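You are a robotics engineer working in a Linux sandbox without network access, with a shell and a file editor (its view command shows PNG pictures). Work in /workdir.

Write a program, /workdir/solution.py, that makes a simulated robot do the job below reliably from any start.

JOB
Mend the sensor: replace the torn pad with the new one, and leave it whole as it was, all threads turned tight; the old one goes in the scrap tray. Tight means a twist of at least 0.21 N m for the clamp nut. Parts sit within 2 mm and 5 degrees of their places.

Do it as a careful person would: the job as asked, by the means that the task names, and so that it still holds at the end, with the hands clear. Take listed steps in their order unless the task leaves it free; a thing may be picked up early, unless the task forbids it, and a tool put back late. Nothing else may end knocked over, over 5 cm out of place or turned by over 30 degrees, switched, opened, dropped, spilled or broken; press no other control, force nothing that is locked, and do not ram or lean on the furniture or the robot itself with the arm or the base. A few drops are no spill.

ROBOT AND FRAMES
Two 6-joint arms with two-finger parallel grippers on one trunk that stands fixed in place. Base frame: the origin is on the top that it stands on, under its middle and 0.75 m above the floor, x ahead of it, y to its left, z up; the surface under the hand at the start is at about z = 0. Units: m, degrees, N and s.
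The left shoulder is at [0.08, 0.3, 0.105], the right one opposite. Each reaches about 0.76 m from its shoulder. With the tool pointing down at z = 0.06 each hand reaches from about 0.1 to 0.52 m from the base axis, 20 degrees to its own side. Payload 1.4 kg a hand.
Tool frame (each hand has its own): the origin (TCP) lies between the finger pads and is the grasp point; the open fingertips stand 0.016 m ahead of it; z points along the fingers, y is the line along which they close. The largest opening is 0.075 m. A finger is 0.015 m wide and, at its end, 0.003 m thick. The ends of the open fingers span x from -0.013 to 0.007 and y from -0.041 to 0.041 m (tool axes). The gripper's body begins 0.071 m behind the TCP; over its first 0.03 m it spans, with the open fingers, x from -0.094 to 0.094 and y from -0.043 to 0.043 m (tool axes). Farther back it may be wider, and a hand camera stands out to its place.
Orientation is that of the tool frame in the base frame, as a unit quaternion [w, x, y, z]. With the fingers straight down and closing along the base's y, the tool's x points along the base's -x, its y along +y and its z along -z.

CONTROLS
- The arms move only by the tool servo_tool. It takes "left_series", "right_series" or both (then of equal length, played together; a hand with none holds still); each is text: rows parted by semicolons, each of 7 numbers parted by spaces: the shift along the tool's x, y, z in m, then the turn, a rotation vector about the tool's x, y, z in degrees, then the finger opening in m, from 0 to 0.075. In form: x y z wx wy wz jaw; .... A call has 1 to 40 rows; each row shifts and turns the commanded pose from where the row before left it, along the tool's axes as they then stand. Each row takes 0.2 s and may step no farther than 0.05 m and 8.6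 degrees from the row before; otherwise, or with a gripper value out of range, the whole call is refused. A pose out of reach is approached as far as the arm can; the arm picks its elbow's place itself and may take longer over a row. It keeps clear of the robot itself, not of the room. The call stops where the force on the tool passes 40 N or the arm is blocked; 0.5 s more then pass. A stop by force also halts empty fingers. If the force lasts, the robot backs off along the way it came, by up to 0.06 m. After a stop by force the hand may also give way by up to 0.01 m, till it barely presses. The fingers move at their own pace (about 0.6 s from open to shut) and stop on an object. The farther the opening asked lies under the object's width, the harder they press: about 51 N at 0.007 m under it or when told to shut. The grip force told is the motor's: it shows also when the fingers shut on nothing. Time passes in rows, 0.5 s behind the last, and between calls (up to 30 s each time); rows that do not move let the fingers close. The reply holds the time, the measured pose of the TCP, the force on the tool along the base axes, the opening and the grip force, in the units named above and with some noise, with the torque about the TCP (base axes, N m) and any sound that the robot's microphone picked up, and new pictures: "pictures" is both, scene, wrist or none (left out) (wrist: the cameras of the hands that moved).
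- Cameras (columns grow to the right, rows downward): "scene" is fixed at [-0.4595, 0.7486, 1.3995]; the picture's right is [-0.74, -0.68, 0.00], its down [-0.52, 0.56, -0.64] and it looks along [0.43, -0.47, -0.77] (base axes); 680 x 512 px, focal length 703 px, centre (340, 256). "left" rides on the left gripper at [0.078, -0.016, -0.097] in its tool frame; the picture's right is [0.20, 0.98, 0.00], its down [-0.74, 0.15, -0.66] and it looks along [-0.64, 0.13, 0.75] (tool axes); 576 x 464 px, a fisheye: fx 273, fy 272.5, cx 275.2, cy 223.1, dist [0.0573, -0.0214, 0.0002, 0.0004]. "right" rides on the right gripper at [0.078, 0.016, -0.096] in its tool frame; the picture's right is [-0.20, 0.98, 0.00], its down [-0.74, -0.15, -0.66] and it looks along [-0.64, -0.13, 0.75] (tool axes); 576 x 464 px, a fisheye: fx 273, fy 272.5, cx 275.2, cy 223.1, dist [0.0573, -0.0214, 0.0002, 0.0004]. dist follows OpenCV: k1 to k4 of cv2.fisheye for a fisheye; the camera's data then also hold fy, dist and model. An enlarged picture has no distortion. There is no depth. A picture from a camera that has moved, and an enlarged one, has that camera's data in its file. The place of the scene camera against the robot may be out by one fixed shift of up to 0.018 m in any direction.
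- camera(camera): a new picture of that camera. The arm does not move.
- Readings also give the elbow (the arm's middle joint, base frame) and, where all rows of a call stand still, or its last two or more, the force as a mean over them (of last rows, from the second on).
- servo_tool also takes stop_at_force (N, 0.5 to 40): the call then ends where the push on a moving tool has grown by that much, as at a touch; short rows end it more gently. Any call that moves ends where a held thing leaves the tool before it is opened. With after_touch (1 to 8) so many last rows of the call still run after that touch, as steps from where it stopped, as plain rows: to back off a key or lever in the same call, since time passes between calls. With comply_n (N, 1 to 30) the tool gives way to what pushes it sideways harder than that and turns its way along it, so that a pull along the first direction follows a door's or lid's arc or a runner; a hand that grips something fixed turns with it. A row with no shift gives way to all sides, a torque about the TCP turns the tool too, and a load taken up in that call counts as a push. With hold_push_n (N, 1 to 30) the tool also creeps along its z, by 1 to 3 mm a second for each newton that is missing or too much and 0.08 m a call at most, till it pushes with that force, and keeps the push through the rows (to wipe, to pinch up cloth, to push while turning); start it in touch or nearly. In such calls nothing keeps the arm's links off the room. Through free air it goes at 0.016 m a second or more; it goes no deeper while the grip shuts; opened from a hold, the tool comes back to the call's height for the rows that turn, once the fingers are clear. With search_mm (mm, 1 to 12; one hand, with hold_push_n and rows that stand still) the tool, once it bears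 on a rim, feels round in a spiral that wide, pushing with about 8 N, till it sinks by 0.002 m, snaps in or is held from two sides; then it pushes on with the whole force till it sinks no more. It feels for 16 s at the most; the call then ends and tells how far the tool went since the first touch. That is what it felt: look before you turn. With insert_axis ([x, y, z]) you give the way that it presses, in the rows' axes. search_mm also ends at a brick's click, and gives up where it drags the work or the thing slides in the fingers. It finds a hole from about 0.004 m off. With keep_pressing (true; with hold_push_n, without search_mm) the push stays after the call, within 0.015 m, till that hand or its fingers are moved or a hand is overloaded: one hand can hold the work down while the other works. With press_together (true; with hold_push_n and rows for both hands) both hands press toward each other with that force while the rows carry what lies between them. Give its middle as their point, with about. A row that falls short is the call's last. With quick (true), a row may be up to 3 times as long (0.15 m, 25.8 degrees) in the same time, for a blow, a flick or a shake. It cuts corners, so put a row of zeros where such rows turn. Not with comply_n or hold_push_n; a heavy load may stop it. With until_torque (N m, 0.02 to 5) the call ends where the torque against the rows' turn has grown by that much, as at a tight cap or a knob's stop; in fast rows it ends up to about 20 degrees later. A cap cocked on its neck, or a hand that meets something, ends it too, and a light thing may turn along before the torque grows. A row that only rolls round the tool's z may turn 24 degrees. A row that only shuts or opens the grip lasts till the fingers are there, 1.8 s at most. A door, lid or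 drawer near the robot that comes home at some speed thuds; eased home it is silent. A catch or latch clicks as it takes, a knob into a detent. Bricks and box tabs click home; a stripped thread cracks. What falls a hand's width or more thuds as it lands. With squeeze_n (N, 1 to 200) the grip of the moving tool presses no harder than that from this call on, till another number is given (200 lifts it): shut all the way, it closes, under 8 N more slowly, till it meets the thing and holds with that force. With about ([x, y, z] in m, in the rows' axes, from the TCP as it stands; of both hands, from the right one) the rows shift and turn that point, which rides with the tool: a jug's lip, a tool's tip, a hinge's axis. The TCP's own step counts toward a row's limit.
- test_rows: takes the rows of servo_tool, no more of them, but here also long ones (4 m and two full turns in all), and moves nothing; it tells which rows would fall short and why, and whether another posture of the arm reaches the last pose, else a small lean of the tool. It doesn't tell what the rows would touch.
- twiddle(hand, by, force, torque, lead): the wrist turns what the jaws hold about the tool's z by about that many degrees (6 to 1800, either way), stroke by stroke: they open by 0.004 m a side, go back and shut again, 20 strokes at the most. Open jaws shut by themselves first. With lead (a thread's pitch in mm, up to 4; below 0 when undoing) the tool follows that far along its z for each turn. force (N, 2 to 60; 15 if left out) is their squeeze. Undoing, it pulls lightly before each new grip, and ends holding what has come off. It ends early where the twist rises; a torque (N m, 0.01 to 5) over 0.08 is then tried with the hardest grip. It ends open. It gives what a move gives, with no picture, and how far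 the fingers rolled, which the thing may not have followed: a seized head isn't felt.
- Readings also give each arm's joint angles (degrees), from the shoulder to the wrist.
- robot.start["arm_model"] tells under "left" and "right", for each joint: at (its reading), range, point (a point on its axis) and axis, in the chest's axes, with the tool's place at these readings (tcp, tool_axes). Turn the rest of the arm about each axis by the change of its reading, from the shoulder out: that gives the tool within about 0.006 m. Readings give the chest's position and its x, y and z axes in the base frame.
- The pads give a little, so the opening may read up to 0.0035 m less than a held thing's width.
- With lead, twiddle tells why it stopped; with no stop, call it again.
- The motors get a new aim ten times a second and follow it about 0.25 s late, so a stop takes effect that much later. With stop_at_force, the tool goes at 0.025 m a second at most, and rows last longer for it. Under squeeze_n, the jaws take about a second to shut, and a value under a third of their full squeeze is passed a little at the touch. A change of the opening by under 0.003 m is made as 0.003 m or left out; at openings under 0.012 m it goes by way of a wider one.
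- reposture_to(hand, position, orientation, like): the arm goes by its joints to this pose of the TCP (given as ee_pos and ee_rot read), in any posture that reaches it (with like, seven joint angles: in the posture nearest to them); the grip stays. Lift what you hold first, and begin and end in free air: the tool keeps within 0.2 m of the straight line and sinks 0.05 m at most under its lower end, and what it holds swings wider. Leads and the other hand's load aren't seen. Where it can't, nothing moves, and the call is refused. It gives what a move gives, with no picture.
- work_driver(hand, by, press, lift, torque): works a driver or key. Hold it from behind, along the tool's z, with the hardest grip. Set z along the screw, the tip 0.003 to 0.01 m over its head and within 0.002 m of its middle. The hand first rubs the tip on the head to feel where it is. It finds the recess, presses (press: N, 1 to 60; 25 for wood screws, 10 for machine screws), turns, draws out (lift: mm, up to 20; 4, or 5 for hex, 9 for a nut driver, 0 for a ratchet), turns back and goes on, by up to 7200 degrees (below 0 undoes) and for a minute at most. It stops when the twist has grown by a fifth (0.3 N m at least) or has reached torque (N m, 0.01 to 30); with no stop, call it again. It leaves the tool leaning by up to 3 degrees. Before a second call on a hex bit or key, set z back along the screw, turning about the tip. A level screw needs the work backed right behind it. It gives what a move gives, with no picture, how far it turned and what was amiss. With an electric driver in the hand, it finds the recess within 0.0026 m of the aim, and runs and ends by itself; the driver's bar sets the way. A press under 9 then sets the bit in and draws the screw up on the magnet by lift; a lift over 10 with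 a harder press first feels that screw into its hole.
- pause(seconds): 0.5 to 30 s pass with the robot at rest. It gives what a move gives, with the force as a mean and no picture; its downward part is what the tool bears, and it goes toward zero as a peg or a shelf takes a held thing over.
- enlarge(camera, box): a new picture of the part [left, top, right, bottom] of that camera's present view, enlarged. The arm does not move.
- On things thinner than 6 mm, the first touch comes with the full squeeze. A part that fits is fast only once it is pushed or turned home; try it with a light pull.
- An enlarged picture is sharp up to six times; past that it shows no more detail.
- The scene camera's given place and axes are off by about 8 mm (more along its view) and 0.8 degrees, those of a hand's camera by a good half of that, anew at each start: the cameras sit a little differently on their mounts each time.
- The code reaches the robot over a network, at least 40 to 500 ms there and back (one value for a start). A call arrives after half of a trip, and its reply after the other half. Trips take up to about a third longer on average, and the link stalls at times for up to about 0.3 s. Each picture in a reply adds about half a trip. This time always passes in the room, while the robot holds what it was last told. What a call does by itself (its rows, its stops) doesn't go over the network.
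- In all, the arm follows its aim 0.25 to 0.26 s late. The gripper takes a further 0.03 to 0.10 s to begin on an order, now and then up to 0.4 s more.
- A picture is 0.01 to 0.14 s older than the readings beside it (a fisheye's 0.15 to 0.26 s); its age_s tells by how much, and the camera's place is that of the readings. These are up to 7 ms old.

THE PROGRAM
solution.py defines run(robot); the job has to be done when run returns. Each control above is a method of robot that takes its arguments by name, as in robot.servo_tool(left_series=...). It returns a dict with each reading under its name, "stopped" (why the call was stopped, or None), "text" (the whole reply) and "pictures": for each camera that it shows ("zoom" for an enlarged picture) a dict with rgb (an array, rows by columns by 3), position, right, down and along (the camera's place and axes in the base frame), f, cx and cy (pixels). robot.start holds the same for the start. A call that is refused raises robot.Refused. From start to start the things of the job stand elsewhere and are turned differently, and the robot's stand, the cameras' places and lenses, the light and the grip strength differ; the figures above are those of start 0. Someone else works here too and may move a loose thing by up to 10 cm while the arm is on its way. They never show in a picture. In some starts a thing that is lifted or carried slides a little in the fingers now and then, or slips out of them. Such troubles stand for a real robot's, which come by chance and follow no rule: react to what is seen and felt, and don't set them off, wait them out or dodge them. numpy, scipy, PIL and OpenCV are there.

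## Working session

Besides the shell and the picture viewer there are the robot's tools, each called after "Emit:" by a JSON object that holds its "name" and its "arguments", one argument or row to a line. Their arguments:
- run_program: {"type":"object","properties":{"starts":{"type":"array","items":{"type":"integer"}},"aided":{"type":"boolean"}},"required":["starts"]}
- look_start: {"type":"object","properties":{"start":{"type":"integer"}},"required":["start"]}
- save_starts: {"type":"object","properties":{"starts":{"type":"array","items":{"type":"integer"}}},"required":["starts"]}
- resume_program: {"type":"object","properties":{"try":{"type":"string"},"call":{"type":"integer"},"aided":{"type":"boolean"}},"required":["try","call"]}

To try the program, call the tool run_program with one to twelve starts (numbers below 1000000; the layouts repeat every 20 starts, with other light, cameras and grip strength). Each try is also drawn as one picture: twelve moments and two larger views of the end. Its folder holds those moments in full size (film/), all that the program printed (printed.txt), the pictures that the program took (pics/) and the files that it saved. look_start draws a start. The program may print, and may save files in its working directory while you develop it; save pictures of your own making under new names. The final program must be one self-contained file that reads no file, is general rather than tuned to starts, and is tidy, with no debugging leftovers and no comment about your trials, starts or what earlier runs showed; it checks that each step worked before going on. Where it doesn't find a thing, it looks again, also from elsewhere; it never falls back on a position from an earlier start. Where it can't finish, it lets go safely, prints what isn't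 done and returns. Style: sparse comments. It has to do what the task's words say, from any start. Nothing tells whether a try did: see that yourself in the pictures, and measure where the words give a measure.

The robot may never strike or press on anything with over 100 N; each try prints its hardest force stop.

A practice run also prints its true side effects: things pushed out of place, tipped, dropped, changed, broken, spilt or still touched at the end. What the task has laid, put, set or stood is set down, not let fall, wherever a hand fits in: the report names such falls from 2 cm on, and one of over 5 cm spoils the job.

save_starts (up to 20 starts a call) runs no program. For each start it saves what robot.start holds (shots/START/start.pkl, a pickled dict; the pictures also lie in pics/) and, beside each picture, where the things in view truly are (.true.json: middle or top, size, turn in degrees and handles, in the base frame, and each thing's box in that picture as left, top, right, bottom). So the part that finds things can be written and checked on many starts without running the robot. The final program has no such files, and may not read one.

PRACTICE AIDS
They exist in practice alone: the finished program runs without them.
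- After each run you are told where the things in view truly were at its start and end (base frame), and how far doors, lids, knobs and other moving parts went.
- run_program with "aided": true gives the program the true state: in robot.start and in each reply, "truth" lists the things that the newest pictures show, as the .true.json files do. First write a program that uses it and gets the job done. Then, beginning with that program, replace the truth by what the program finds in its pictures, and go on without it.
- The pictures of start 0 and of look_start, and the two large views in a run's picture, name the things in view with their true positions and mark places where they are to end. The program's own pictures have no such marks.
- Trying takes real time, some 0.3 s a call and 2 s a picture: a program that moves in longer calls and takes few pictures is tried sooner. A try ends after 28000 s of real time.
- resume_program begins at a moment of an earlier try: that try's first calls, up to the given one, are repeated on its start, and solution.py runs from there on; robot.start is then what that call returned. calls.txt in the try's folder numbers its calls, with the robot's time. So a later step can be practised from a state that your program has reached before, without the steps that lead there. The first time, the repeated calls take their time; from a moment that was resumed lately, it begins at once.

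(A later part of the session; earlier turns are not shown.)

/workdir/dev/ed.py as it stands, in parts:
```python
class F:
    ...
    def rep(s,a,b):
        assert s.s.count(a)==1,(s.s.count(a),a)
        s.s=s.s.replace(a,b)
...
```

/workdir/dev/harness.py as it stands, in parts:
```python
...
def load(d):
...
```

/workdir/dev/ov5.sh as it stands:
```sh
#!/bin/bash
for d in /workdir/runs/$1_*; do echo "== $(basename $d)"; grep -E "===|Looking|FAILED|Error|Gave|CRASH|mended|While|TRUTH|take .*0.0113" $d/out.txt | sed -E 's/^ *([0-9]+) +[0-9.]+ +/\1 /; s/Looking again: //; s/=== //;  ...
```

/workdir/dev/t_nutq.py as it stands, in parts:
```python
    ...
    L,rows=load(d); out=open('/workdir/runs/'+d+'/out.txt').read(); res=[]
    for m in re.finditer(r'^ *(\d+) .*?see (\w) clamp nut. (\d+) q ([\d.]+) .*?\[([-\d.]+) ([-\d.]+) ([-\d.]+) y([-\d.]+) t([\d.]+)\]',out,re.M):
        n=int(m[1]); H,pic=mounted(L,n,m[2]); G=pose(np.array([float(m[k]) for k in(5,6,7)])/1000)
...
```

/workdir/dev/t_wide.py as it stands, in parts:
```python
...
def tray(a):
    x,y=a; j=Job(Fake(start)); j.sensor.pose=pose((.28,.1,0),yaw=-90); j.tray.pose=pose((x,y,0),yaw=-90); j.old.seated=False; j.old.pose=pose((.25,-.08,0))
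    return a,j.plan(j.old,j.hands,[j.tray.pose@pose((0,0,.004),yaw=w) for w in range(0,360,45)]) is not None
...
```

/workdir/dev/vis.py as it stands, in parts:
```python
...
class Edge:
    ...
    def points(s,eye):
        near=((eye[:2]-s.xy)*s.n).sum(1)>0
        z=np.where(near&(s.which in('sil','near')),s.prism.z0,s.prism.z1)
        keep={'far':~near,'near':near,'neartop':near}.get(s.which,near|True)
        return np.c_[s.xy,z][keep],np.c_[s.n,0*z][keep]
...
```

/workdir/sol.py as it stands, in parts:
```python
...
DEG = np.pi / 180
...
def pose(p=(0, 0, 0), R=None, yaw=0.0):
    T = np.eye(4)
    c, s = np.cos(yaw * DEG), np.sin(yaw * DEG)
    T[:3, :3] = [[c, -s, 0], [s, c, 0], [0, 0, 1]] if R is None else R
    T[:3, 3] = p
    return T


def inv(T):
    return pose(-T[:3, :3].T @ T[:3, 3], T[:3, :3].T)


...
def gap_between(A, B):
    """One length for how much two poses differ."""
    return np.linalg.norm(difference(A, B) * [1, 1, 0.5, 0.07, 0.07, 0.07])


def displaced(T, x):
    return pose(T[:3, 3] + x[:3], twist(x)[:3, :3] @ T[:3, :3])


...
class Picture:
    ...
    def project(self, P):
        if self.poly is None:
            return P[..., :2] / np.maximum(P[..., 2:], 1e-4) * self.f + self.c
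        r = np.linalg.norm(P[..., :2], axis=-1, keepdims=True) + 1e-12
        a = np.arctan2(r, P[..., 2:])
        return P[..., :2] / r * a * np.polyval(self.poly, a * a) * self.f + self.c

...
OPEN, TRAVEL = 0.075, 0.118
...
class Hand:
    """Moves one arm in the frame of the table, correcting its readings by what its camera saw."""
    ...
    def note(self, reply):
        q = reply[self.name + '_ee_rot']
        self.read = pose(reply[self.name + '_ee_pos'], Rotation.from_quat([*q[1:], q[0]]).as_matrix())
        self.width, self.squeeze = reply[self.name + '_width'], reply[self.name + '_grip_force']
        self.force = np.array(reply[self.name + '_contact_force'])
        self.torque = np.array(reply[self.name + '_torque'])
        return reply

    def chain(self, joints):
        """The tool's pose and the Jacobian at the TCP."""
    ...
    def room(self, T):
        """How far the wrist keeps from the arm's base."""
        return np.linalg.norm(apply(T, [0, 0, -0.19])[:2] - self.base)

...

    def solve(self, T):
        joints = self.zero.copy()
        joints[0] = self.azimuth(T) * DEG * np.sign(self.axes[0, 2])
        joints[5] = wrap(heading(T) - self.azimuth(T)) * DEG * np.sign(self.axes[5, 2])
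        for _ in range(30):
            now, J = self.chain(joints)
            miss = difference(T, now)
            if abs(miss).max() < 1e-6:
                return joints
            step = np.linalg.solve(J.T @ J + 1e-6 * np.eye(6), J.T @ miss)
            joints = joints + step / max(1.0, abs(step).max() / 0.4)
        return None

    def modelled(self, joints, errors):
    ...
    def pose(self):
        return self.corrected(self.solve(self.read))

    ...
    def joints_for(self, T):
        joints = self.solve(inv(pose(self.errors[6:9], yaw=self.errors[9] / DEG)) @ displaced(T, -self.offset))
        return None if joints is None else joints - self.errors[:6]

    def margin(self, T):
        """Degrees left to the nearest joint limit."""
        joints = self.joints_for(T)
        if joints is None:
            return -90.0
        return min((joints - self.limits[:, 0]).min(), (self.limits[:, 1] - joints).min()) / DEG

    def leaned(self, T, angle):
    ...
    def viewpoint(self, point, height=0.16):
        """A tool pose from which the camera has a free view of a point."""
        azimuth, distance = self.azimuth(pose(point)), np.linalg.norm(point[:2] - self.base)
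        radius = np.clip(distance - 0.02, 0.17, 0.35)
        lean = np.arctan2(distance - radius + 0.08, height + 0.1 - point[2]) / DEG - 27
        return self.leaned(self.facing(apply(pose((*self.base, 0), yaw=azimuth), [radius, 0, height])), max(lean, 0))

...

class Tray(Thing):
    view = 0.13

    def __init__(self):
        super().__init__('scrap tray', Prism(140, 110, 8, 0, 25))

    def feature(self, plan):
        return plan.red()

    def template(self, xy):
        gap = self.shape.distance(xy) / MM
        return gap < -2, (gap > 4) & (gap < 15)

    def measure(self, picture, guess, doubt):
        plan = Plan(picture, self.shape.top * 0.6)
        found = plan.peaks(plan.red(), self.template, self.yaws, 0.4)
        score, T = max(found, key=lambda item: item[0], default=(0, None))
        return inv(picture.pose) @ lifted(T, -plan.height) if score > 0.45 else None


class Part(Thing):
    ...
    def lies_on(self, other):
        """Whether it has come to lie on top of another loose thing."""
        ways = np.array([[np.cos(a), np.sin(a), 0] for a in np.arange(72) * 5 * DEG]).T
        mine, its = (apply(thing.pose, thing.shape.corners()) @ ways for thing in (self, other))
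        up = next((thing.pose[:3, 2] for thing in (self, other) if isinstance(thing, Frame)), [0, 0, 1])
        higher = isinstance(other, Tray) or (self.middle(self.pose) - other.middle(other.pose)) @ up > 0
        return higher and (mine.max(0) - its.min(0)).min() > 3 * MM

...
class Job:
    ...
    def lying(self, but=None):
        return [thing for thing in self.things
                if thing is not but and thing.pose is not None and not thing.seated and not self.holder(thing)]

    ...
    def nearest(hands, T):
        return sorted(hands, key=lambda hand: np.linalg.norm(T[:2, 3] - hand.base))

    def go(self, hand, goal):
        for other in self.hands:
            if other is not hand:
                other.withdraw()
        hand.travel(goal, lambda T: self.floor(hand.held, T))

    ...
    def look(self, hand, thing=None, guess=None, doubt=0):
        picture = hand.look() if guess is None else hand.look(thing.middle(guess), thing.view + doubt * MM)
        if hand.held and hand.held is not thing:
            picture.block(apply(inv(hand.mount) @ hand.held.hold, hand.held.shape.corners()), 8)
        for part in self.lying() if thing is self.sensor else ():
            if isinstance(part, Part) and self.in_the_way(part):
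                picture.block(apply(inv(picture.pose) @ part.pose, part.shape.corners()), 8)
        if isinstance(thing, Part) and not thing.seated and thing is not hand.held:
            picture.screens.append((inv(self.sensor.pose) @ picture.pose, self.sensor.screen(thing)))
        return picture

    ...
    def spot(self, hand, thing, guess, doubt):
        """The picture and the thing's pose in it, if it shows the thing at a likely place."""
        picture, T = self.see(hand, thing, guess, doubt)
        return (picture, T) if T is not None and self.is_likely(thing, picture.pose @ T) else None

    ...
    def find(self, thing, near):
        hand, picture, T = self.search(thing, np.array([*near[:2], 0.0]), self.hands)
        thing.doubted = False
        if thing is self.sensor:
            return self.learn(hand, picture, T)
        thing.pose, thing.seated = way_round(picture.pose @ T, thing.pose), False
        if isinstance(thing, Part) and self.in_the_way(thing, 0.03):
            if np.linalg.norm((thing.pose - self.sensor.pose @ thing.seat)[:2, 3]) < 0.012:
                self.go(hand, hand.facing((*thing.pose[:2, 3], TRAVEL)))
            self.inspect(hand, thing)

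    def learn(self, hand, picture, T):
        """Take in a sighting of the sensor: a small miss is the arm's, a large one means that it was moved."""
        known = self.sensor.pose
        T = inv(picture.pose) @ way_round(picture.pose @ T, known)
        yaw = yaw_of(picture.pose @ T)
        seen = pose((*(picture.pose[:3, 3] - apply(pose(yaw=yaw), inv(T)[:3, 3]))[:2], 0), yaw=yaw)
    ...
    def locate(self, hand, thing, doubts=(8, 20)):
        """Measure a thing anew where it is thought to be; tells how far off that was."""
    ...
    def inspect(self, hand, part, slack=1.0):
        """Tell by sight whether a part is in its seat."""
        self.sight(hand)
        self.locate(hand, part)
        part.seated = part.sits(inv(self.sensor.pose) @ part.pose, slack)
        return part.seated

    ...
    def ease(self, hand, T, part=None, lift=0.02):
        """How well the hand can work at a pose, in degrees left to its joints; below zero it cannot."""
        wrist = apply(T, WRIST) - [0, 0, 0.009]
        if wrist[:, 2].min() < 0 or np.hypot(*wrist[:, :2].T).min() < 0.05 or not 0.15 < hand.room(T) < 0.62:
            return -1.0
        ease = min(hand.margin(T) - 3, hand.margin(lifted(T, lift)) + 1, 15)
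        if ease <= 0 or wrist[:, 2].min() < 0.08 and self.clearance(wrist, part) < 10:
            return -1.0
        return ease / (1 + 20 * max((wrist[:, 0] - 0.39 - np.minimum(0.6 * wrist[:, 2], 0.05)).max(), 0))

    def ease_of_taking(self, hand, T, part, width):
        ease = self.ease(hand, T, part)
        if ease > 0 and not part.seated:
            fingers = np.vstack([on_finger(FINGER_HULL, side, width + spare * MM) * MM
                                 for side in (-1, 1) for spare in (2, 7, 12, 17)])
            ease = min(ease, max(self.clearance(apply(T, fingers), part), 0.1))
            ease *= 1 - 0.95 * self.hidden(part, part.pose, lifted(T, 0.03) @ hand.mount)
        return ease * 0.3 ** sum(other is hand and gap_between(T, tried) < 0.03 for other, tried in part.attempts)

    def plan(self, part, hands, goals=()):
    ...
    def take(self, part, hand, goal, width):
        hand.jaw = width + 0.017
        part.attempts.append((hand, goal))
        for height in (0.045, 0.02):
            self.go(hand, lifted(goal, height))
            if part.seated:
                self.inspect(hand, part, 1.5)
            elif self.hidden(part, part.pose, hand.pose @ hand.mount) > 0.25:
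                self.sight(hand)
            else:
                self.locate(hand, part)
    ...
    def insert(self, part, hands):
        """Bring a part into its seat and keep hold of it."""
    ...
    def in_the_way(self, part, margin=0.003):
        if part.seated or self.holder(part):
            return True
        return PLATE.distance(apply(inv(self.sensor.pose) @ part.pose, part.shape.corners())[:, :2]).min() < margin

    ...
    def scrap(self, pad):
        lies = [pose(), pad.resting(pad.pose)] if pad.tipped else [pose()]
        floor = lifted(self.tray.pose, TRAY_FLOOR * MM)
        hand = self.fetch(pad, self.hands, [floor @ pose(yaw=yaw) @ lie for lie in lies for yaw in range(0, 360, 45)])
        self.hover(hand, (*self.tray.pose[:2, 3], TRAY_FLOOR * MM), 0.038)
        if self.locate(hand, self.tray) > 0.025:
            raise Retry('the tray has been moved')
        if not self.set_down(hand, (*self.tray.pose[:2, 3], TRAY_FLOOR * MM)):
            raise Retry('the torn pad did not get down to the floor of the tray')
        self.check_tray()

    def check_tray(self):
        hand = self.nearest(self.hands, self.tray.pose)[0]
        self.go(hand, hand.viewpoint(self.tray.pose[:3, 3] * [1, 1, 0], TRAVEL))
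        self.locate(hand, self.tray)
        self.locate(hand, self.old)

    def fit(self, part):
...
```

Emit:
{"name": "run_program", "arguments": {
  "starts": [132,126,129,135],
  "aided": true
}}

```text
start 132: the program ran to its end; ended at 2831 s after 1392 calls; force stops 2, the hardest at 44 N; side effects: none; picture: runs/035_start132/film.png
truly, at the start (base frame, m): touch sensor middle [0.164, -0.037, 0.032], turned -60.0 degrees; pad middle [0.272, 0.297, 0.017], turned 62.0 degrees; clamp frame middle [0.164, -0.037, 0.052], turned -60.0 degrees; clamp nut middle [0.141, 0.003, 0.063], turned -60.0 degrees; clamp nut middle [0.187, -0.077, 0.063], turned -60.0 degrees; torn pad middle [0.164, -0.037, 0.052], turned -60.0 degrees; scrap top [0.315, -0.282, 0.004], turned -94.0 degrees; scrap tray middle [0.315, -0.282, 0.013], turned -94.0 degrees; small white box middle [0.481, 0.401, 0.034], turned -90.0 degrees; kitting board middle [0.263, 0.225, 0.004], turned -99.0 degrees; violet test lamp middle [0.436, -0.536, 0.042], turned 142.0 degrees; test lamp switch middle [0.417, -0.561, 0.03], turned to 7.0 degrees (shut -7.0, open 7.0); leaflet middle [0.509, -0.014, 0.133], turned -92.0 degrees; mailer box lid middle [0.74, -0.097, 0.075], turned to -0.0 degrees (shut 0.0, open 125.0); tracker power switch middle [0.445, -0.7, 0.051], turned to -7.0 degrees (shut -7.0, open 7.0); blue marker box middle [0.665, -0.62, 0.034], turned -102.0 degrees
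truly, at the end (base frame, m): touch sensor middle [0.165, -0.035, 0.032], turned -60.0 degrees; pad middle [0.272, 0.297, 0.017], turned 62.0 degrees; clamp frame middle [0.337, -0.122, 0.004], turned -120.0 degrees; clamp nut middle [0.245, 0.083, 0.008], turned 28.0 degrees; clamp nut middle [0.196, -0.182, 0.008], turned 98.0 degrees; torn pad middle [0.165, -0.035, 0.052], turned -61.0 degrees; scrap top [0.311, -0.285, 0.004], turned -95.0 degrees; scrap tray middle [0.311, -0.285, 0.013], turned -95.0 degrees; test lamp switch middle [0.417, -0.561, 0.03], turned to 7.0 degrees (shut -7.0, open 7.0); violet test lamp middle [0.436, -0.536, 0.042], turned 142.0 degrees; kitting board middle [0.263, 0.225, 0.004], turned -99.0 degrees; grey lead middle [0.076, -0.644, 0.011]; small white box middle [0.481, 0.401, 0.034], turned -90.0 degrees; grey plug middle [-0.022, -0.62, 0.015], turned -90.0 degrees; tracker power switch middle [0.445, -0.7, 0.051], turned to -7.0 degrees (shut -7.0, open 7.0); grey plug middle [-0.022, -0.668, 0.015], turned -90.0 degrees
truly, parts that move: test lamp switch turns from -7 (shut) to 7 (open) degrees: 7 at the start, 7 to 7 on the way, 7 at the end; mailer box lid turns from 0 (shut) to 125 (open) degrees: -0 at the start, -0 to -0 on the way, -0 at the end; tracker power switch turns from -7 (shut) to 7 (open) degrees: -7 at the start, -7 to -7 on the way, -7 at the end; table scale tare button slides from 0 (shut) to 2 (open) mm: -0 at the start, -0 to -0 on the way, -0 at the end; log key slides from 0 (shut) to 5 (open) mm: -0 at the start, -0 to -0 on the way, -0 at the end; calibration key slides from 0 (shut) to 5 (open) mm: -0 at the start, -0 to -0 on the way, -0 at the end

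start 126: the program ran to its end; ended at 2174 s after 1179 calls; force stops 0; side effects: none; picture: runs/035_start126/film.png
truly, at the start (base frame, m): touch sensor middle [0.319, -0.09, 0.032], turned -130.0 degrees; pad middle [0.415, 0.252, 0.017], turned -113.0 degrees; clamp frame middle [0.319, -0.09, 0.052], turned -130.0 degrees; clamp nut middle [0.349, -0.054, 0.063], turned -130.0 degrees; clamp nut middle [0.29, -0.125, 0.063], turned -130.0 degrees; torn pad middle [0.319, -0.09, 0.052], turned -130.0 degrees; scrap top [0.319, -0.322, 0.004], turned -66.0 degrees; scrap tray middle [0.319, -0.322, 0.013], turned -66.0 degrees; kitting board middle [0.384, 0.197, 0.004], turned -79.0 degrees; small white box middle [0.531, 0.351, 0.034], turned -90.0 degrees; leaflet middle [0.547, -0.122, 0.133], turned -85.0 degrees; violet test lamp middle [0.486, -0.586, 0.042], turned 142.0 degrees; test lamp switch middle [0.467, -0.611, 0.03], turned to 7.0 degrees (shut -7.0, open 7.0); table scale middle [0.33, 0.675, 0.009], turned -90.0 degrees; mailer box lid middle [0.79, -0.147, 0.075], turned to -0.0 degrees (shut 0.0, open 125.0)
truly, at the end (base frame, m): touch sensor middle [0.319, -0.09, 0.032], turned -130.0 degrees; pad middle [0.415, 0.252, 0.017], turned -113.0 degrees; clamp frame middle [0.145, -0.477, 0.004], turned -61.0 degrees; clamp nut middle [0.168, -0.075, 0.008], turned 165.0 degrees; clamp nut middle [0.216, -0.197, 0.008], turned -157.0 degrees; torn pad middle [0.32, -0.09, 0.052], turned -130.0 degrees; scrap top [0.36, -0.294, 0.004], turned -90.0 degrees; scrap tray middle [0.36, -0.294, 0.013], turned -90.0 degrees; grey lead middle [0.126, -0.694, 0.011]; grey plug middle [0.028, -0.67, 0.015], turned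 -90.0 degrees; kitting board middle [0.384, 0.197, 0.004], turned -79.0 degrees; test lamp switch middle [0.467, -0.611, 0.03], turned to 7.0 degrees (shut -7.0, open 7.0); violet test lamp middle [0.486, -0.586, 0.042], turned 142.0 degrees; small white box middle [0.531, 0.351, 0.034], turned -90.0 degrees; grey plug middle [0.028, -0.718, 0.015], turned -90.0 degrees; yellow lead middle [0.125, -0.788, 0.011]
truly, parts that move: test lamp switch turns from -7 (shut) to 7 (open) degrees: 7 at the start, 7 to 7 on the way, 7 at the end; mailer box lid turns from 0 (shut) to 125 (open) degrees: -0 at the start, -0 to -0 on the way, -0 at the end; table scale tare button slides from 0 (shut) to 2 (open) mm: -0 at the start, -0 to -0 on the way, -0 at the end; tracker power switch turns from -7 (shut) to 7 (open) degrees: -7 at the start, -7 to -7 on the way, -7 at the end

start 129: the program ran to its end; ended at 2806 s after 1344 calls; force stops 0; side effects: none; picture: runs/035_start129/film.png
truly, at the start (base frame, m): touch sensor middle [0.215, -0.018, 0.032], turned -131.0 degrees; pad middle [0.273, 0.138, 0.009], turned 25.0 degrees; clamp frame middle [0.215, -0.018, 0.052], turned -131.0 degrees; clamp nut middle [0.245, 0.016, 0.063], turned -131.0 degrees; clamp nut middle [0.185, -0.053, 0.063], turned -131.0 degrees; torn pad middle [0.215, -0.018, 0.052], turned -131.0 degrees; scrap top [0.258, -0.347, 0.004], turned -95.0 degrees; small white box middle [0.481, 0.351, 0.034], turned -90.0 degrees; kitting board middle [0.295, 0.286, 0.004], turned -111.0 degrees; leaflet middle [0.504, -0.055, 0.133], turned -93.0 degrees; scrap tray middle [0.258, -0.347, 0.013], turned -95.0 degrees; mailer box lid middle [0.74, -0.147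, 0.075], turned to -0.0 degrees (shut 0.0, open 125.0); violet test lamp middle [0.436, -0.586, 0.042], turned 142.0 degrees; large mailer box middle [0.772, -0.148, 0.041], turned -91.0 degrees; test lamp switch middle [0.417, -0.611, 0.03], turned to 7.0 degrees (shut -7.0, open 7.0); table scale middle [0.28, 0.675, 0.009], turned -90.0 degrees
truly, at the end (base frame, m): touch sensor middle [0.215, -0.018, 0.032], turned -131.0 degrees; pad middle [0.273, 0.138, 0.009], turned 25.0 degrees; clamp frame middle [0.349, -0.197, 0.004], turned -89.0 degrees; clamp nut middle [0.244, -0.164, 0.008], turned -46.0 degrees; torn pad middle [0.215, -0.018, 0.052], turned -131.0 degrees; scrap top [0.26, -0.335, 0.004], turned -71.0 degrees; scrap tray middle [0.26, -0.335, 0.013], turned -71.0 degrees; kitting board middle [0.295, 0.286, 0.004], turned -111.0 degrees; table scale tare button middle [0.194, 0.62, 0.019], slid to -0.0 (shut 0.0, open 0.002); table scale middle [0.28, 0.675, 0.009], turned -90.0 degrees; test lamp switch middle [0.417, -0.611, 0.03], turned to 7.0 degrees (shut -7.0, open 7.0); violet test lamp middle [0.436, -0.586, 0.042], turned 142.0 degrees; small white box middle [0.481, 0.351, 0.034], turned -90.0 degrees; grey lead middle [0.076, -0.694, 0.011]; grey plug middle [-0.022, -0.67, 0.015], turned -90.0 degrees; tracker power switch middle [0.445, -0.75, 0.051], turned to -7.0 degrees (shut -7.0, open 7.0)
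truly, parts that move: mailer box lid turns from 0 (shut) to 125 (open) degrees: -0 at the start, -0 to -0 on the way, -0 at the end; test lamp switch turns from -7 (shut) to 7 (open) degrees: 7 at the start, 7 to 7 on the way, 7 at the end; table scale tare button slides from 0 (shut) to 2 (open) mm: -0 at the start, -0 to -0 on the way, -0 at the end; tracker power switch turns from -7 (shut) to 7 (open) degrees: -7 at the start, -7 to -7 on the way, -7 at the end; log key slides from 0 (shut) to 5 (open) mm: -0 at the start, -0 to -0 on the way, -0 at the end

start 135: the program ran to its end; ended at 1572 s after 845 calls; force stops 0; side effects: ts bezel is still touched; picture: runs/035_start135/film.png
truly, at the start (base frame, m): touch sensor middle [0.235, 0.011, 0.032], turned -65.0 degrees; pad middle [0.287, 0.405, 0.016], turned -14.0 degrees; clamp frame middle [0.235, 0.012, 0.052], turned -65.0 degrees; clamp nut middle [0.216, 0.053, 0.063], turned -65.0 degrees; clamp nut middle [0.254, -0.03, 0.063], turned -65.0 degrees; torn pad middle [0.235, 0.011, 0.052], turned -65.0 degrees; scrap top [0.325, -0.217, 0.004], turned -103.0 degrees; scrap tray middle [0.325, -0.217, 0.013], turned -103.0 degrees; kitting board middle [0.254, 0.312, 0.004], turned -68.0 degrees; leaflet middle [0.494, 0.122, 0.133], turned -92.0 degrees; small white box middle [0.481, 0.451, 0.034], turned -90.0 degrees; violet test lamp middle [0.436, -0.486, 0.042], turned 142.0 degrees; test lamp switch middle [0.417, -0.511, 0.03], turned to 7.0 degrees (shut -7.0, open 7.0); tracker power switch middle [0.445, -0.65, 0.051], turned to -7.0 degrees (shut -7.0, open 7.0); blue marker box middle [0.665, -0.57, 0.034], turned -102.0 degrees; log key middle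 [0.445, -0.7, 0.048], slid to -0.0 (shut 0.0, open 0.005)
truly, at the end (base frame, m): touch sensor middle [0.235, 0.012, 0.032], turned -65.0 degrees; pad middle [0.287, 0.405, 0.016], turned -14.0 degrees; clamp frame middle [0.334, -0.122, 0.004], turned 166.0 degrees; clamp nut middle [0.354, 0.122, 0.008], turned 178.0 degrees; clamp nut middle [0.263, 0.167, 0.008], turned 122.0 degrees; scrap top [0.325, -0.22, 0.004], turned -104.0 degrees; scrap tray middle [0.325, -0.22, 0.013], turned -104.0 degrees; grey lead middle [0.076, -0.594, 0.011]; test lamp switch middle [0.417, -0.511, 0.03], turned to 7.0 degrees (shut -7.0, open 7.0); violet test lamp middle [0.436, -0.486, 0.042], turned 142.0 degrees; grey plug middle [-0.022, -0.57, 0.015], turned -90.0 degrees; leaflet middle [0.559, 0.116, 0.133], turned -92.0 degrees; yellow lead middle [0.075, -0.688, 0.011]; grey plug middle [-0.022, -0.618, 0.015], turned -90.0 degrees; tracker power switch middle [0.445, -0.65, 0.051], turned to -7.0 degrees (shut -7.0, open 7.0); yellow plug middle [-0.022, -0.664, 0.015], turned -90.0 degrees
truly, parts that move: test lamp switch turns from -7 (shut) to 7 (open) degrees: 7 at the start, 7 to 7 on the way, 7 at the end; tracker power switch turns from -7 (shut) to 7 (open) degrees: -7 at the start, -7 to -7 on the way, -7 at the end; log key slides from 0 (shut) to 5 (open) mm: -0 at the start, -0 to -0 on the way, -0 at the end; table scale tare button slides from 0 (shut) to 2 (open) mm: -0 at the start, -0 to -0 on the way, -0 at the end; mailer box lid turns from 0 (shut) to 125 (open) degrees: -0 at the start, -0 to -0 on the way, -0 at the end; calibration key slides from 0 (shut) to 5 (open) mm: -0 at the start, -0 to -0 on the way, -0 at the end
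CRASH
```

```bash
cd /workdir; dev/ov5.sh 035
```

```text
== 035_start126
276 DROP frame beside ;tray 0.316, -0.324;313 OK 52 s;tray 0.316, -0.324;324 DROP nut beside ;tray 0.317, -0.323;429 OK 177 s;tray 0.317, -0.323;441 DROP frame over ;tray 0.317, -0.323;500 OK 80 s;tray 0.317, -0.323;515 DROP nut inside ;tray 0.318, -0.323;11 noclose nut;784 OK 552 s;tray 0.358, -0.296;797 DROP frame beside ;tray 0.358, -0.296;807 BAR;865 OK 87 s;tray 0.358, -0.296;875 DROP nut beside ;tray 0.358, -0.296;950 OK 115 s;tray 0.358, -0.296;960 DROP frame over ;tray 0.358, -0.296;1019 OK 74 s;tray 0.36, -0.294;1034 DROP nut over ;tray 0.36, -0.294;2 nut slip;1174 OK 286 s;tray 0.36, -0.294;
== 035_start129
frame slip;278 BAR;frame slip;336 DROP frame beside ;tray 0.259, -0.35;346 BAR;400 OK 98 s;tray 0.259, -0.35;447 DROP nut beside ;tray 0.258, -0.351;nut slip;545 OK 210 s;tray 0.258, -0.351;559 DROP frame over ;tray 0.258, -0.35;623 OK 97 s;tray 0.258, -0.35;633 DROP nut inside ;tray 0.255, -0.35;2 noclose nut;nut lost;3 noclose nut;the right hand met something;6 noclose nut;931 OK 717 s;tray 0.26, -0.331;946 DROP frame beside ;tray 0.26, -0.331;956 BAR;1020 OK 113 s;tray 0.26, -0.331;1035 DROP nut beside ;tray 0.26, -0.331;noclose nut;1125 OK 176 s;tray 0.261, -0.323;1139 DROP frame over ;tray 0.256, -0.324;noclose frame;1166 BAR;frame slip;1242 OK 183 s;tray 0.259, -0.335;1257 DROP nut over ;tray 0.26, -0.335;1339 OK 163 s;tray 0.26, -0.335;
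== 035_start132
frame slip;408 DROP frame beside ;tray 0.316, -0.276;418 BAR;472 OK 91 s;tray 0.316, -0.276;487 DROP nut beside ;tray 0.316, -0.276;nut slip;the left arm was stopped: stopped in row 1 (left hand): the held thing left the tool; the ;noclose nut;the left arm was stopped: stopped in row 7 (left hand): the force on the tool passed its l;nut slip;704 OK 521 s;tray 0.31, -0.275;714 DROP frame over ;tray 0.31, -0.275;779 OK 100 s;tray 0.311, -0.275;789 DROP nut inside ;tray 0.311, -0.275;4 noclose nut;nut slip;the right arm was stopped: stopped in row 7 (right hand): the force on the tool passed its;2 noclose nut;2 nut slip;1028 OK 528 s;tray 0.313, -0.286;1038 DROP frame beside ;tray 0.311, -0.286;1079 OK 66 s;tray 0.311, -0.286;1088 DROP nut beside ;tray 0.311, -0.286;nut slip;1197 OK 214 s;tray 0.311, -0.286;1208 DROP frame over ;tray 0.311, -0.286;1275 OK 106 s;tray 0.311, -0.285;1323 DROP nut over ;tray 0.311, -0.285;1387 OK 121 s;tray 0.311, -0.285;
== 035_start135
287 DROP frame beside ;tray 0.326, -0.217;297 BAR;353 OK 89 s;tray 0.326, -0.217;365 DROP nut beside ;tray 0.326, -0.218;474 OK 196 s;tray 0.326, -0.218;485 DROP frame over ;tray 0.326, -0.218;555 OK 99 s;tray 0.326, -0.217;569 DROP nut inside ;tray 0.326, -0.217;nut slip;the left hand met something;772 OK 374 s;tray 0.324, -0.219;783 DROP frame beside ;tray 0.323, -0.222;2 noclose frame;4 TypeError: unsupported operand type(s) for +: 'NoneType' and 'float';
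```

```bash
cd /workdir; grep -n -B12 -m1 "TypeError" runs/035_start135/out.txt | cut -c1-170; grep -E "noclose|grip 50|grip 7|take |TRUTH|settle|see . clamp fr" runs/035_start135/out.txt | awk '$1>=783' | sed 's/  */ /g; s/lag \[[^]]*\]//; s/ M \[.*//; s/innov \[[^]]*\]//' | cut -c1-140 | head -20; echo; grep -E "grip 24|take |TRUTH|find" runs/035_start126/out.txt | awk '$1>=515 && $1<790' | sed 's/  */ /g; s/lag \[[^]]*\]//; s/ M \[.*//; s/innov \[[^]]*\]//; s/ clamp nut. / /' | grep -v find| cut -c1-150 | head -22
```

```text
486-  File "/workdir/sol.py", line 813, in settle
487-    if np.linalg.norm(difference(self.aim, self.pose)[:3]) > 10 * MM:
488-                                 ^^^^^^^^
489-  File "/workdir/sol.py", line 685, in aim
490-    return self.corrected(self.solve(self.command))
491-           ~~~~~~~~~~~~~~^^^^^^^^^^^^^^^^^^^^^^^^^^
492-  File "/workdir/sol.py", line 677, in corrected
493-    return displaced(self.modelled(joints, self.errors), self.offset)
494-                     ~~~~~~~~~~~~~^^^^^^^^^^^^^^^^^^^^^
495-  File "/workdir/sol.py", line 674, in modelled
496-    return pose(errors[6:9], yaw=errors[9] / DEG) @ self.chain(joints + errors[:6])[0]
497-                                                               ~~~~~~~^~~~~~~~~~~~
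498:TypeError: unsupported operand type(s) for +: 'NoneType' and 'float'
 783 1443.6 grip 50.0 at [249.1 -386.1 16.0 y-30.1 t1.6]  w 53.6 F [ 4. -3.2 2.2]
 789 1455.8 TRUTH [('frame', [0.335, -0.124, 0.004], 0), ('tray', [0.323, -0.222, 0.013], 0)]
 793 1461.0 see r clamp frame 22 q 0.77 n 251  [336.1 -119.8 -3.2 y166.9 t0.7] cpu 2.4
 795 1461.0 see r clamp frame 8 q 0.75 n 243  [338.4 -119.7 -2.4 y-13.3 t1.4] cpu 0.3
 797 1470.1 take clamp frame right [337.9 -119.8 15.1 y42.3 t178.6] 0.054
 800 1478.0 see r clamp frame 8 q 0.99 n 262  [338.7 -119.4 -1.5 y-13.1 t0.4] cpu 0.1
 802 1480.4 see r clamp frame 8 q 0.97 n 257  [338.2 -119.3 -0.8 y-13.0 t0.4] cpu 0.1
 806 1486.2 settle [338.2 -119.4 16.7 y-105.3 t179.6] 0.0008 -> at [337.0 -120.3 18.1 y-13.1 t0.5]  w 71.6 F [-4. -1.8 4.2]
 807 1492.0 grip 50.0 at [337.1 -120.3 18.6 y-13.1 t0.6]  w 56.2 F [-0.8 0.4 4.8]
 812 1499.3 see r clamp frame 22 q 0.70 n 231  [339.6 -119.0 -3.1 y166.1 t2.6] cpu 2.4
 814 1499.3 see r clamp frame 8 q 0.67 n 218  [338.9 -118.5 -3.2 y-13.9 t2.8] cpu 0.3
 816 1509.4 take clamp frame right [367.7 -125.0 15.2 y-118.5 t177.2] 0.054
 819 1518.5 see r clamp frame 8 q 1.00 n 240  [338.5 -118.9 -1.4 y-13.6 t0.5] cpu 0.1
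 821 1521.0 see r clamp frame 8 q 1.00 n 240  [338.0 -118.1 -0.6 y-13.6 t0.8] cpu 0.1
 826 1528.1 settle [367.2 -125.3 16.6 y-120.7 t179.2] 0.0008 -> at [366.2 -126.4 18.3 y-13.4 t0.7]  w 71.3 F [-1.7 -1.1 8.4]
 827 1533.9 grip 50.0 at [365.7 -124.6 18.6 y-13.2 t1.1]  w 56.2 F [-0.9 -0.7 8.1]
 832 1541.1 see r clamp frame 22 q 0.75 n 242  [337.9 -118.0 -2.2 y166.4 t1.5] cpu 2.5
 834 1541.1 see r clamp frame 8 q 0.69 n 228  [337.9 -118.1 -2.4 y-13.8 t1.4] cpu 0.4
 839 1555.8 take clamp frame left [362.7 -123.9 16.7 y-17.5 t163.7] 0.054
 842 1567.0 see l clamp frame 8 q 0.95 n 230  [337.4 -120.9 1.3 y-13.1 t1.2] cpu 0.1

 515 921.0 grip 24.0 at [238.8 -198.9 20.8 y29.5 t0.5]  w 26.9 F [2.8 1.2 2.5]
 521 931.7 TRUTH [('nut', [0.168, -0.075, 0.008], 0), ('nut', [0.354, -0.312, 0.015], 40), ('tray', [0.318, -0.323, 0.013], 0)]
 529 956.2 take right [362.9 -301.5 25.7 y-31.9 t142.0] 0.0275
 546 993.9 take right [386.2 -313.9 24.0 y147.4 t179.4] 0.0275
 558 1017.5 grip 24.0 at [387.0 -313.0 22.6 y-60.1 t0.7]  w 29.4 F [ 4.2 -0.4 1.6]
 567 1042.3 take right [384.7 -312.0 24.7 y-0.7 t179.1] 0.0275
 584 1079.5 take right [390.2 -319.5 24.2 y127.6 t179.1] 0.0275
 597 1103.9 grip 24.0 at [389.8 -319.1 22.4 y-59.9 t1.0]  w 29.4 F [-0.2 1.2 -0.5]
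 606 1125.4 take right [387.8 -319.5 24.4 y3.5 t179.3] 0.0275
 623 1161.5 take right [394.3 -326.6 24.0 y117.0 t179.3] 0.0275
 640 1195.7 take right [393.9 -319.4 24.7 y178.0 t179.3] 0.0275
 649 1217.4 grip 24.0 at [397.2 -316.7 24.5 y-90.1 t0.5]  w 29.4 F [ 2.7 -1.5 6.6]
 658 1240.8 take right [398.8 -321.3 23.5 y173.5 t179.5] 0.0275
 668 1263.5 grip 24.0 at [400.2 -319.9 21.3 y-90.4 t1.0]  w 29.4 F [ 3.9 -0.8 1.5]
 677 1287.3 take right [397.6 -320.5 24.8 y65.5 t179.3] 0.0275
 694 1323.3 take right [399.3 -315.4 24.5 y131.5 t179.7] 0.0275
 705 1347.1 grip 24.0 at [400.2 -316.5 21.2 y-90.2 t0.8]  w 29.4 F [ 3.9 0.5 -0.6]
 714 1370.5 take right [397.7 -314.6 24.3 y-178.9 t179.7] 0.0275
 731 1408.1 take right [400.5 -311.1 24.4 y-45.8 t179.9] 0.0275
 741 1423.6 grip 24.0 at [398.5 -313.6 23.9 y0.0 t0.4]  w 26.7 F [ 4.3 -1. 8.8]
 758 1449.0 take right [237.7 -201.8 21.0 y-78.8 t179.3] 0.0275
 768 1461.3 grip 24.0 at [238.3 -201.6 20.5 y30.7 t0.2]  w 26.7 F [-0.3 0.7 -0.7]
```

```bash
cd /workdir; cat > /tmp/rp.py <<'E'
import sys; sys.path[:0]=['/workdir/dev','/workdir']
import harness, numpy as np, sol
from sol import *
L=harness.load('/workdir/runs/035_start135')
class R: start=L[0][2]
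h=Hand(R,'left'); np.set_printoptions(precision=2,suppress=True,linewidth=150)
print(np.degrees(h.limits).T)
for n,(nm,kw,r) in list(enumerate(L))[-7:]:
    if nm=='servo_tool':
        h.note(r); j=h.solve(h.read); print(n,r['left_ee_pos'],r['left_joint angles'],None if j is None else np.degrees(j),r['left_contact_force'],'room %.3f'%h.room(h.read),r['stopped'])
E
python /tmp/rp.py; tail -n +470 runs/035_start135/out.txt | grep -v "^ *File\|^    \|\^\^" | sed 's/  */ /g' | cut -c1-150 | head -12
```

```text
[[-148.  -88.    2.  -88.    2. -118.]
 [ 173.  118.  175.   88.  178.  118.]]
840 [0.3569, -0.1274, 0.122] [54.9, 56.9, 0.0, 20.6, 82.0, 98.6, 39.8] [54.9  56.1  22.12 81.19 98.6  39.75] [-3.8, 4.4, -1.1] room 0.455 None
841 [0.3586, -0.128, 0.0633] [54.8, 55.2, 0.0, 37.3, 70.7, 98.8, 39.8] [54.85 55.03 37.52 70.58 98.82 39.79] [-5.9, 8.6, -2.7] room 0.469 None
843 [0.356, -0.1251, 0.0357] [54.6, 56.4, 0.0, 40.9, 68.3, 98.1, 40.1] [54.65 56.36 41.05 68.26 98.13 40.17] [5.2, -8.8, 1.4] room 0.473 None
845 [0.3656, -0.1363, 0.0278] [54.5, 67.9, 0.0, 20.4, 78.0, 98.1, 40.6] [54.48 67.89 20.44 78.02 98.15 40.74] [-2.5, 3.1, 3.2] room 0.489 None
 828 1535.0 find clamp frame [ 0.34 -0.12]
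 832 1541.1 see r clamp frame 22 q 0.75 n 242 innov [-1.1 -1.1 -2.2 -0.3 1.4 -1.6] [337.9 -118.0 -2.2 y166.4 t1.5] cpu 2.5
 833 1541.1 see r sensor 6 q 0.96 n 453 innov [ 0. 0.2 0.4 -0. 0. 0.1] [236.3 14.0 0.4 y116.0 t0.1] cpu 0.1
 834 1541.1 see r clamp frame 8 q 0.69 n 228 innov [ 0. 0.1 -0.3 -0.9 0.1 -0.1] [337.9 -118.1 -2.4 y-13.8 t1.4] cpu 0.4
 834 1541.1 inspect right clamp frame -> False 
 834 1541.1 set_aside clamp frame
 834 1541.1 plan clamp frame (left,right) -> (left,[362.7 -123.9 16.7 y-17.5 t163.7],0.054) 
 834 1541.1 find_room left (left) clamp frame
 839 1555.8 plan clamp frame (left,right) -> (left,[362.7 -123.9 16.7 y-17.5 t163.7],0.054) 
 839 1555.8 take clamp frame left [362.7 -123.9 16.7 y-17.5 t163.7] 0.054
 842 1567.0 see l clamp frame 8 q 0.95 n 230 innov [ 0.5 -2.8 3.7 -0.7 1.3 0.7] [337.4 -120.9 1.3 y-13.1 t1.2] cpu 0.1
 844 1569.2 see l clamp frame 8 q 1.00 n 245 innov [ 0.9 0.8 1.4 0.1 -0. 0.5] [338.5 -120.2 2.7 y-12.6 t1.1] cpu 0.1
```

```bash
cd /workdir; cat >> /tmp/rp.py <<'E'
print(h.points.round(3))
for e in range(0,50,5):
    j=h.zero.copy(); j[2]=e*DEG
    P=h.points[3]; R_=cv2.Rodrigues(h.axes[2]*(j[2]-h.zero[2]))[0]
    print(e,'%.1f'%(1000*np.linalg.norm(h.points[2]+R_@(P-h.points[2])-h.points[1])),end='; ')
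print()
import pickle,glob
for d in sorted(glob.glob('/workdir/runs/032_*'))+sorted(glob.glob('/workdir/runs/023_*')):
    lo=[999,999]
    with open(d+'/log.pkl','rb') as f:
        while True:
            try: n,kw,r=pickle.load(f)
            except EOFError: break
            if n=='servo_tool':
                for s in ('left','right'):
                    k=int(r[s+'_ee_pos'][2]>0.1); lo[k]=min(lo[k],r[s+'_joint angles'][3])
    print(d[-3:],lo,end=' ')
E
python /tmp/rp.py | tail -9
```

```text
845 [0.3656, -0.1363, 0.0278] [54.5, 67.9, 0.0, 20.4, 78.0, 98.1, 40.6] [54.48 67.89 20.44 78.02 98.15 40.74] [-2.5, 3.1, 3.2] room 0.489 None
[[0.06 0.3  0.06]
 [0.08 0.3  0.1 ]
 [0.19 0.3  0.34]
 [0.44 0.3  0.37]
 [0.48 0.3  0.3 ]
 [0.44 0.3  0.26]]
0 512.7; 5 514.9; 10 516.1; 15 516.3; 20 515.6; 25 513.9; 30 511.2; 35 507.5; 40 502.9; 45 497.3; 
144 [60.1, 50.3] 145 [65.8, 58.9] 146 [46.1, 36.6] 147 [64.6, 56.2] 148 [55.0, 47.6] 149 [70.7, 60.6] 150 [67.1, 57.5] 151 [47.5, 44.2] t41 [64.8, 56.7] t42 [63.1, 54.1] t43 [57.6, 48.9] t44 [42.6, 28.4] t46 [50.5, 42.2] t48 [55.8, 49.0] t50 [68.0, 57.4] t51 [44.0, 43.6] t52 [75.3, 67.7] t54 [59.2, 49.1] t55 [80.8, 67.2] t58 [51.4, 39.2] 
```

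```bash
cd /workdir; cat > /tmp/e.py <<'E'
import sys; sys.path.insert(0,'/workdir/dev')
from ed import F
with F('40_hand.py') as f:
    f.rep('''    def solve(self, T):
        joints = self.zero.copy()
''','''    def solve(self, T):
        """The joint angles for a pose, or those that come nearest to it."""
        joints, tried = self.zero.copy(), []
''')
    f.rep('''            if abs(miss).max() < 1e-6:
                return joints
''','''            tried.append((abs(miss).max(), joints))
            if abs(miss).max() < 1e-6:
                break
''')
    f.rep('''abs(step).max() / 0.4)
        return None
''','''abs(step).max() / 0.4)
        return min(tried, key=lambda item: item[0])[1]
''')
    f.rep('''        joints = self.solve(inv(pose(self.errors[6:9], yaw=self.errors[9] / DEG)) @ displaced(T, -self.offset))
        return None if joints is None else joints - self.errors[:6]

    def margin(self, T):
        """Degrees left to the nearest joint limit."""
        joints = self.joints_for(T)
        if joints is None:
            return -90.0
        return min((joints - self.limits[:, 0]).min(), (self.limits[:, 1] - joints).min()) / DEG
''','''        T = inv(pose(self.errors[6:9], yaw=self.errors[9] / DEG)) @ displaced(T, -self.offset)
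        joints = self.solve(T)
        return joints - self.errors[:6] if gap_between(T, self.chain(joints)[0]) < 1e-5 else None

    def margin(self, T, bend=0):
        """Degrees left to the nearest joint limit, or to the least bend of the elbow."""
        joints = self.joints_for(T)
        if joints is None:
            return -90.0
        return min(*joints - self.limits[:, 0], *self.limits[:, 1] - joints, joints[2] - bend * DEG) / DEG
''')
with F('50_things.py') as f:
    f.rep('''class Tray(Thing):
    view = 0.13
''','''class Tray(Thing):
    view, yaws = 0.13, range(0, 180, 3)
''')
with F('60_job.py') as f:
    f.rep('hand.margin(T) - 3,','hand.margin(T, 27) - 3,')
    f.rep('''        return ease * 0.3 ** sum(other is hand and gap_between(T, tried) < 0.03 for other, tried in part.attempts)
''','''        for other, tried, across in part.attempts:
            ease *= 0.5 if other is hand and gap_between(T, tried) < 0.03 else 1
            ease *= 0.4 if across == width and abs(T[:3, 1] @ tried[:3, 1]) > 0.8 else 1
        return ease
''')
    f.rep('part.attempts.append((hand, goal))','part.attempts.append((hand, goal, width))')
    f.rep('''        for part in self.lying() if thing is self.sensor else ():
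            if isinstance(part, Part) and self.in_the_way(part):
''','''        for part in filter(lambda other: isinstance(other, Part), self.lying()):
            if thing is self.tray or thing is self.sensor and self.in_the_way(part):
''')
    f.rep('''            self.inspect(hand, thing)

    def learn''','''            self.inspect(hand, thing)
        if isinstance(thing, Part) and np.linalg.norm((thing.pose - self.tray.pose)[:2, 3]) < 0.14:
            self.go(hand, hand.viewpoint(self.tray.pose[:3, 3] * [1, 1, 0], TRAVEL))
            seen = self.spot(hand, self.tray, self.tray.pose, 8)
            self.tray.pose = seen[0].pose @ seen[1] if seen else self.tray.pose

    def learn''')
E
python /tmp/e.py; dev/build.sh; awk 'length>120' sol.py; grep -n "def gap_between" -A4 src/10*; grep -n "def sees" -A10 src/20*; grep -n "def block" -A10 src/20*
```

```text
60:def gap_between(A, B):
61-    """One length for how much two poses differ."""
62-    return np.linalg.norm(difference(A, B) * [1, 1, 0.5, 0.07, 0.07, 0.07])
63-
64-
30:    def sees(self, P):
31-        uv = self.project(P)
32-        inside = ((uv > 3) & (uv < self.size - 4)).all(-1)
33-        inside &= P[..., 2] > 0.42 * np.linalg.norm(P, axis=-1)
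34-        ij = np.clip(uv, 0, self.size - 1).astype(int)
35-        return inside & (self.blocked[ij[..., 1], ij[..., 0]] == 0)
36-
37-    def block(self, P, margin=3):
38-        """Mask the convex hull of points given in the camera's frame."""
39-        uv = np.clip(self.project(P[P[:, 2] > 0.005]), -5000, 5000)
40-        hull = cv2.convexHull(uv.round().astype(np.int32))
37:    def block(self, P, margin=3):
38-        """Mask the convex hull of points given in the camera's frame."""
39-        uv = np.clip(self.project(P[P[:, 2] > 0.005]), -5000, 5000)
40-        hull = cv2.convexHull(uv.round().astype(np.int32))
41-        cv2.fillConvexPoly(self.blocked, hull, 1)
42-        cv2.polylines(self.blocked, [hull], True, 1, 2 * margin)
43-
44-
45-class Prism:
46-    """Upright prism whose outline is a rounded rectangle."""
47-
```

```bash
cd /workdir; cat > /tmp/e.py <<'E'
import sys; sys.path.insert(0,'/workdir/dev')
from ed import F
with F('60_job.py') as f:
    f.rep('''        for part in filter(lambda other: isinstance(other, Part), self.lying()):
            if thing is self.tray or thing is self.sensor and self.in_the_way(part):
''','''        for part in filter(lambda other: isinstance(other, Part), self.lying()):
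            if thing is self.tray and part.lies_on(thing) or thing is self.sensor and self.in_the_way(part):
''')
    f.rep('''            self.go(hand, hand.viewpoint(self.tray.pose[:3, 3] * [1, 1, 0], TRAVEL))
            seen = self.spot(hand, self.tray, self.tray.pose, 8)
            self.tray.pose = seen[0].pose @ seen[1] if seen else self.tray.pose

''','''            self.view_tray()

    def view_tray(self):
        hand = self.nearest(self.hands, self.tray.pose)[0]
        self.go(hand, hand.viewpoint(self.tray.pose[:3, 3] * [1, 1, 0], TRAVEL))
        self.locate(hand, self.tray)
        return hand

''')
    f.rep('''        self.check_tray()

    def check_tray(self):
        hand = self.nearest(self.hands, self.tray.pose)[0]
        self.go(hand, hand.viewpoint(self.tray.pose[:3, 3] * [1, 1, 0], TRAVEL))
        self.locate(hand, self.tray)
        self.locate(hand, self.old)
''','''        self.locate(self.view_tray(), pad)
''')
    f.rep('''        self.check_tray()
''','''        self.locate(self.view_tray(), self.old)
''')
with F('20_vision.py') as f:
    f.rep('''        uv = np.clip(self.project(P[P[:, 2] > 0.005]), -5000, 5000)
        hull = cv2.convexHull(uv.round().astype(np.int32))
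        cv2.fillConvexPoly(self.blocked, hull, 1)
        cv2.polylines(self.blocked, [hull], True, 1, 2 * margin)
''','''        ahead = P[P[:, 2] > 0.005]
        if len(ahead):
            hull = cv2.convexHull(np.clip(self.project(ahead), -5000, 5000).round().astype(np.int32))
            cv2.fillConvexPoly(self.blocked, hull, 1)
            cv2.polylines(self.blocked, [hull], True, 1, 2 * margin)
''')
E
python /tmp/e.py; dev/build.sh; awk 'length>120' sol.py; grep -n check_tray sol.py dev/*.py; python -m pyflakes sol.py 2>/dev/null | head; grep -E "grip 24|take |TRUTH|Looking|set_down|hover" runs/035_start132/out.txt | awk '/TRUTH/{n++} n>=3 && n<=3' | sed 's/  */ /g; s/lag \[[^]]*\]//; s/ M \[.*//; s/ clamp nut. / /' | cut -c1-140 | head -40
```

```text
dev/sol_v10.py:1812:        self.check_tray()
dev/sol_v10.py:1814:    def check_tray(self):
dev/sol_v10.py:1855:        self.check_tray()
dev/sol_v11.py:1808:        self.check_tray()
dev/sol_v11.py:1810:    def check_tray(self):
dev/sol_v11.py:1851:        self.check_tray()
dev/sol_v6.py:1717:        self.check_tray()
dev/sol_v6.py:1719:    def check_tray(self):
dev/sol_v6.py:1760:        self.check_tray()
dev/sol_v7.py:1793:        self.check_tray()
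dev/sol_v7.py:1795:    def check_tray(self):
dev/sol_v7.py:1836:        self.check_tray()
dev/sol_v8.py:1796:        self.check_tray()
dev/sol_v8.py:1798:    def check_tray(self):
dev/sol_v8.py:1839:        self.check_tray()
dev/sol_v9.py:1804:        self.check_tray()
dev/sol_v9.py:1806:    def check_tray(self):
dev/sol_v9.py:1847:        self.check_tray()
 493 897.4 TRUTH [('nut', [0.248, 0.078, 0.008], 0), ('nut', [0.396, -0.239, 0.008], 180), ('tray', [0.316, -0.276, 0.013], 0)]
 499 914.8 take right [398.5 -253.6 13.7 y-60.0 t142.0] 0.0275
 511 937.4 grip 24.0 at [392.8 -251.4 14.6 y-60.2 t37.9]  w 26.8 F [-1.5 0.3 0.1]
 511 937.4 set_down right (0.306,-0.0525,0)
 514 949.5 hover right (0.306,-0.0525,0) 0.038 -> [300.5 -61.2 16.8 y175.6 t101.9] tool [300.8 -62.3 67.4 y60.8 t40.4]
 516 953.8 hover right (0.306,-0.0525,0) 0.016 -> [300.6 -61.2 16.8 y175.9 t101.9] tool [299.3 -62.2 43.9 y60.8 t40.4]
 532 975.8 take left [321.0 -45.9 20.2 y-121.7 t142.0] 0.0275
 547 1011.3 grip 24.0 at [316.2 -50.2 11.5 y-121.6 t38.1]  w 26.7 F [-0.6 0.7 -0.1]
 547 1011.3 set_down left (0.306,-0.0525,0)
Looking again: the clamp nut slipped out of the fingers
Looking again: the left arm was stopped: stopped in row 1 (left hand): the held thing left the tool; the commanded pose is now the measured 
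 590 1171.6 take right [261.8 -87.5 22.5 y70.5 t151.0] 0.0275
Looking again: the fingers did not close on the clamp nut
 607 1209.5 take left [242.4 -47.3 20.4 y-121.9 t157.0] 0.0275
Looking again: the left arm was stopped: stopped in row 7 (left hand): the force on the tool passed its limit at 44 N (the readings are from
 614 1234.5 take right [239.3 -49.0 18.6 y58.0 t154.0] 0.0275
 624 1261.7 grip 24.0 at [232.2 -46.2 31.0 y58.4 t25.7]  w 25.2 F [-5.6 -5.4 19.1]
 629 1269.3 set_down right (0.3105,-0.0495,0)
Looking again: the clamp nut slipped out of the fingers
 639 1290.4 take right [287.6 -72.2 20.7 y120.0 t142.0] 0.0275
 647 1311.0 grip 24.0 at [289.1 -73.2 16.7 y120.2 t38.1]  w 26.8 F [4.7 1.1 4. ]
 647 1311.0 set_down right (0.354,0.006,0)
 650 1319.6 hover right (0.354,0.006,0) 0.038 -> [345.1 11.1 16.7 y-120.8 t102.0] tool [344.3 11.2 65.2 y150.5 t40.0]
 652 1322.2 hover right (0.354,0.006,0) 0.016 -> [345.1 11.1 16.7 y-120.6 t102.0] tool [344.3 11.4 47.8 y150.4 t40.7]
 667 1341.4 take right [352.7 -2.8 20.2 y-31.7 t148.0] 0.0275
 681 1379.0 grip 24.0 at [347.1 -5.5 15.7 y-33.4 t32.3]  w 26.6 F [-6.1 -2.4 1.8]
 681 1379.0 set_down right (0.2745,-0.1455,0)
 684 1387.7 hover right (0.2745,-0.1455,0) 0.038 -> [270.8 -147.7 5.6 y-60.0 t24.0] tool [270.0 -149.4 60.3 y30.3 t34.1]
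 687 1395.2 hover right (0.2745,-0.1455,0) 0.016 -> [270.8 -147.7 5.6 y-59.7 t24.0] tool [271.1 -147.3 40.3 y30.0 t35.1]
```

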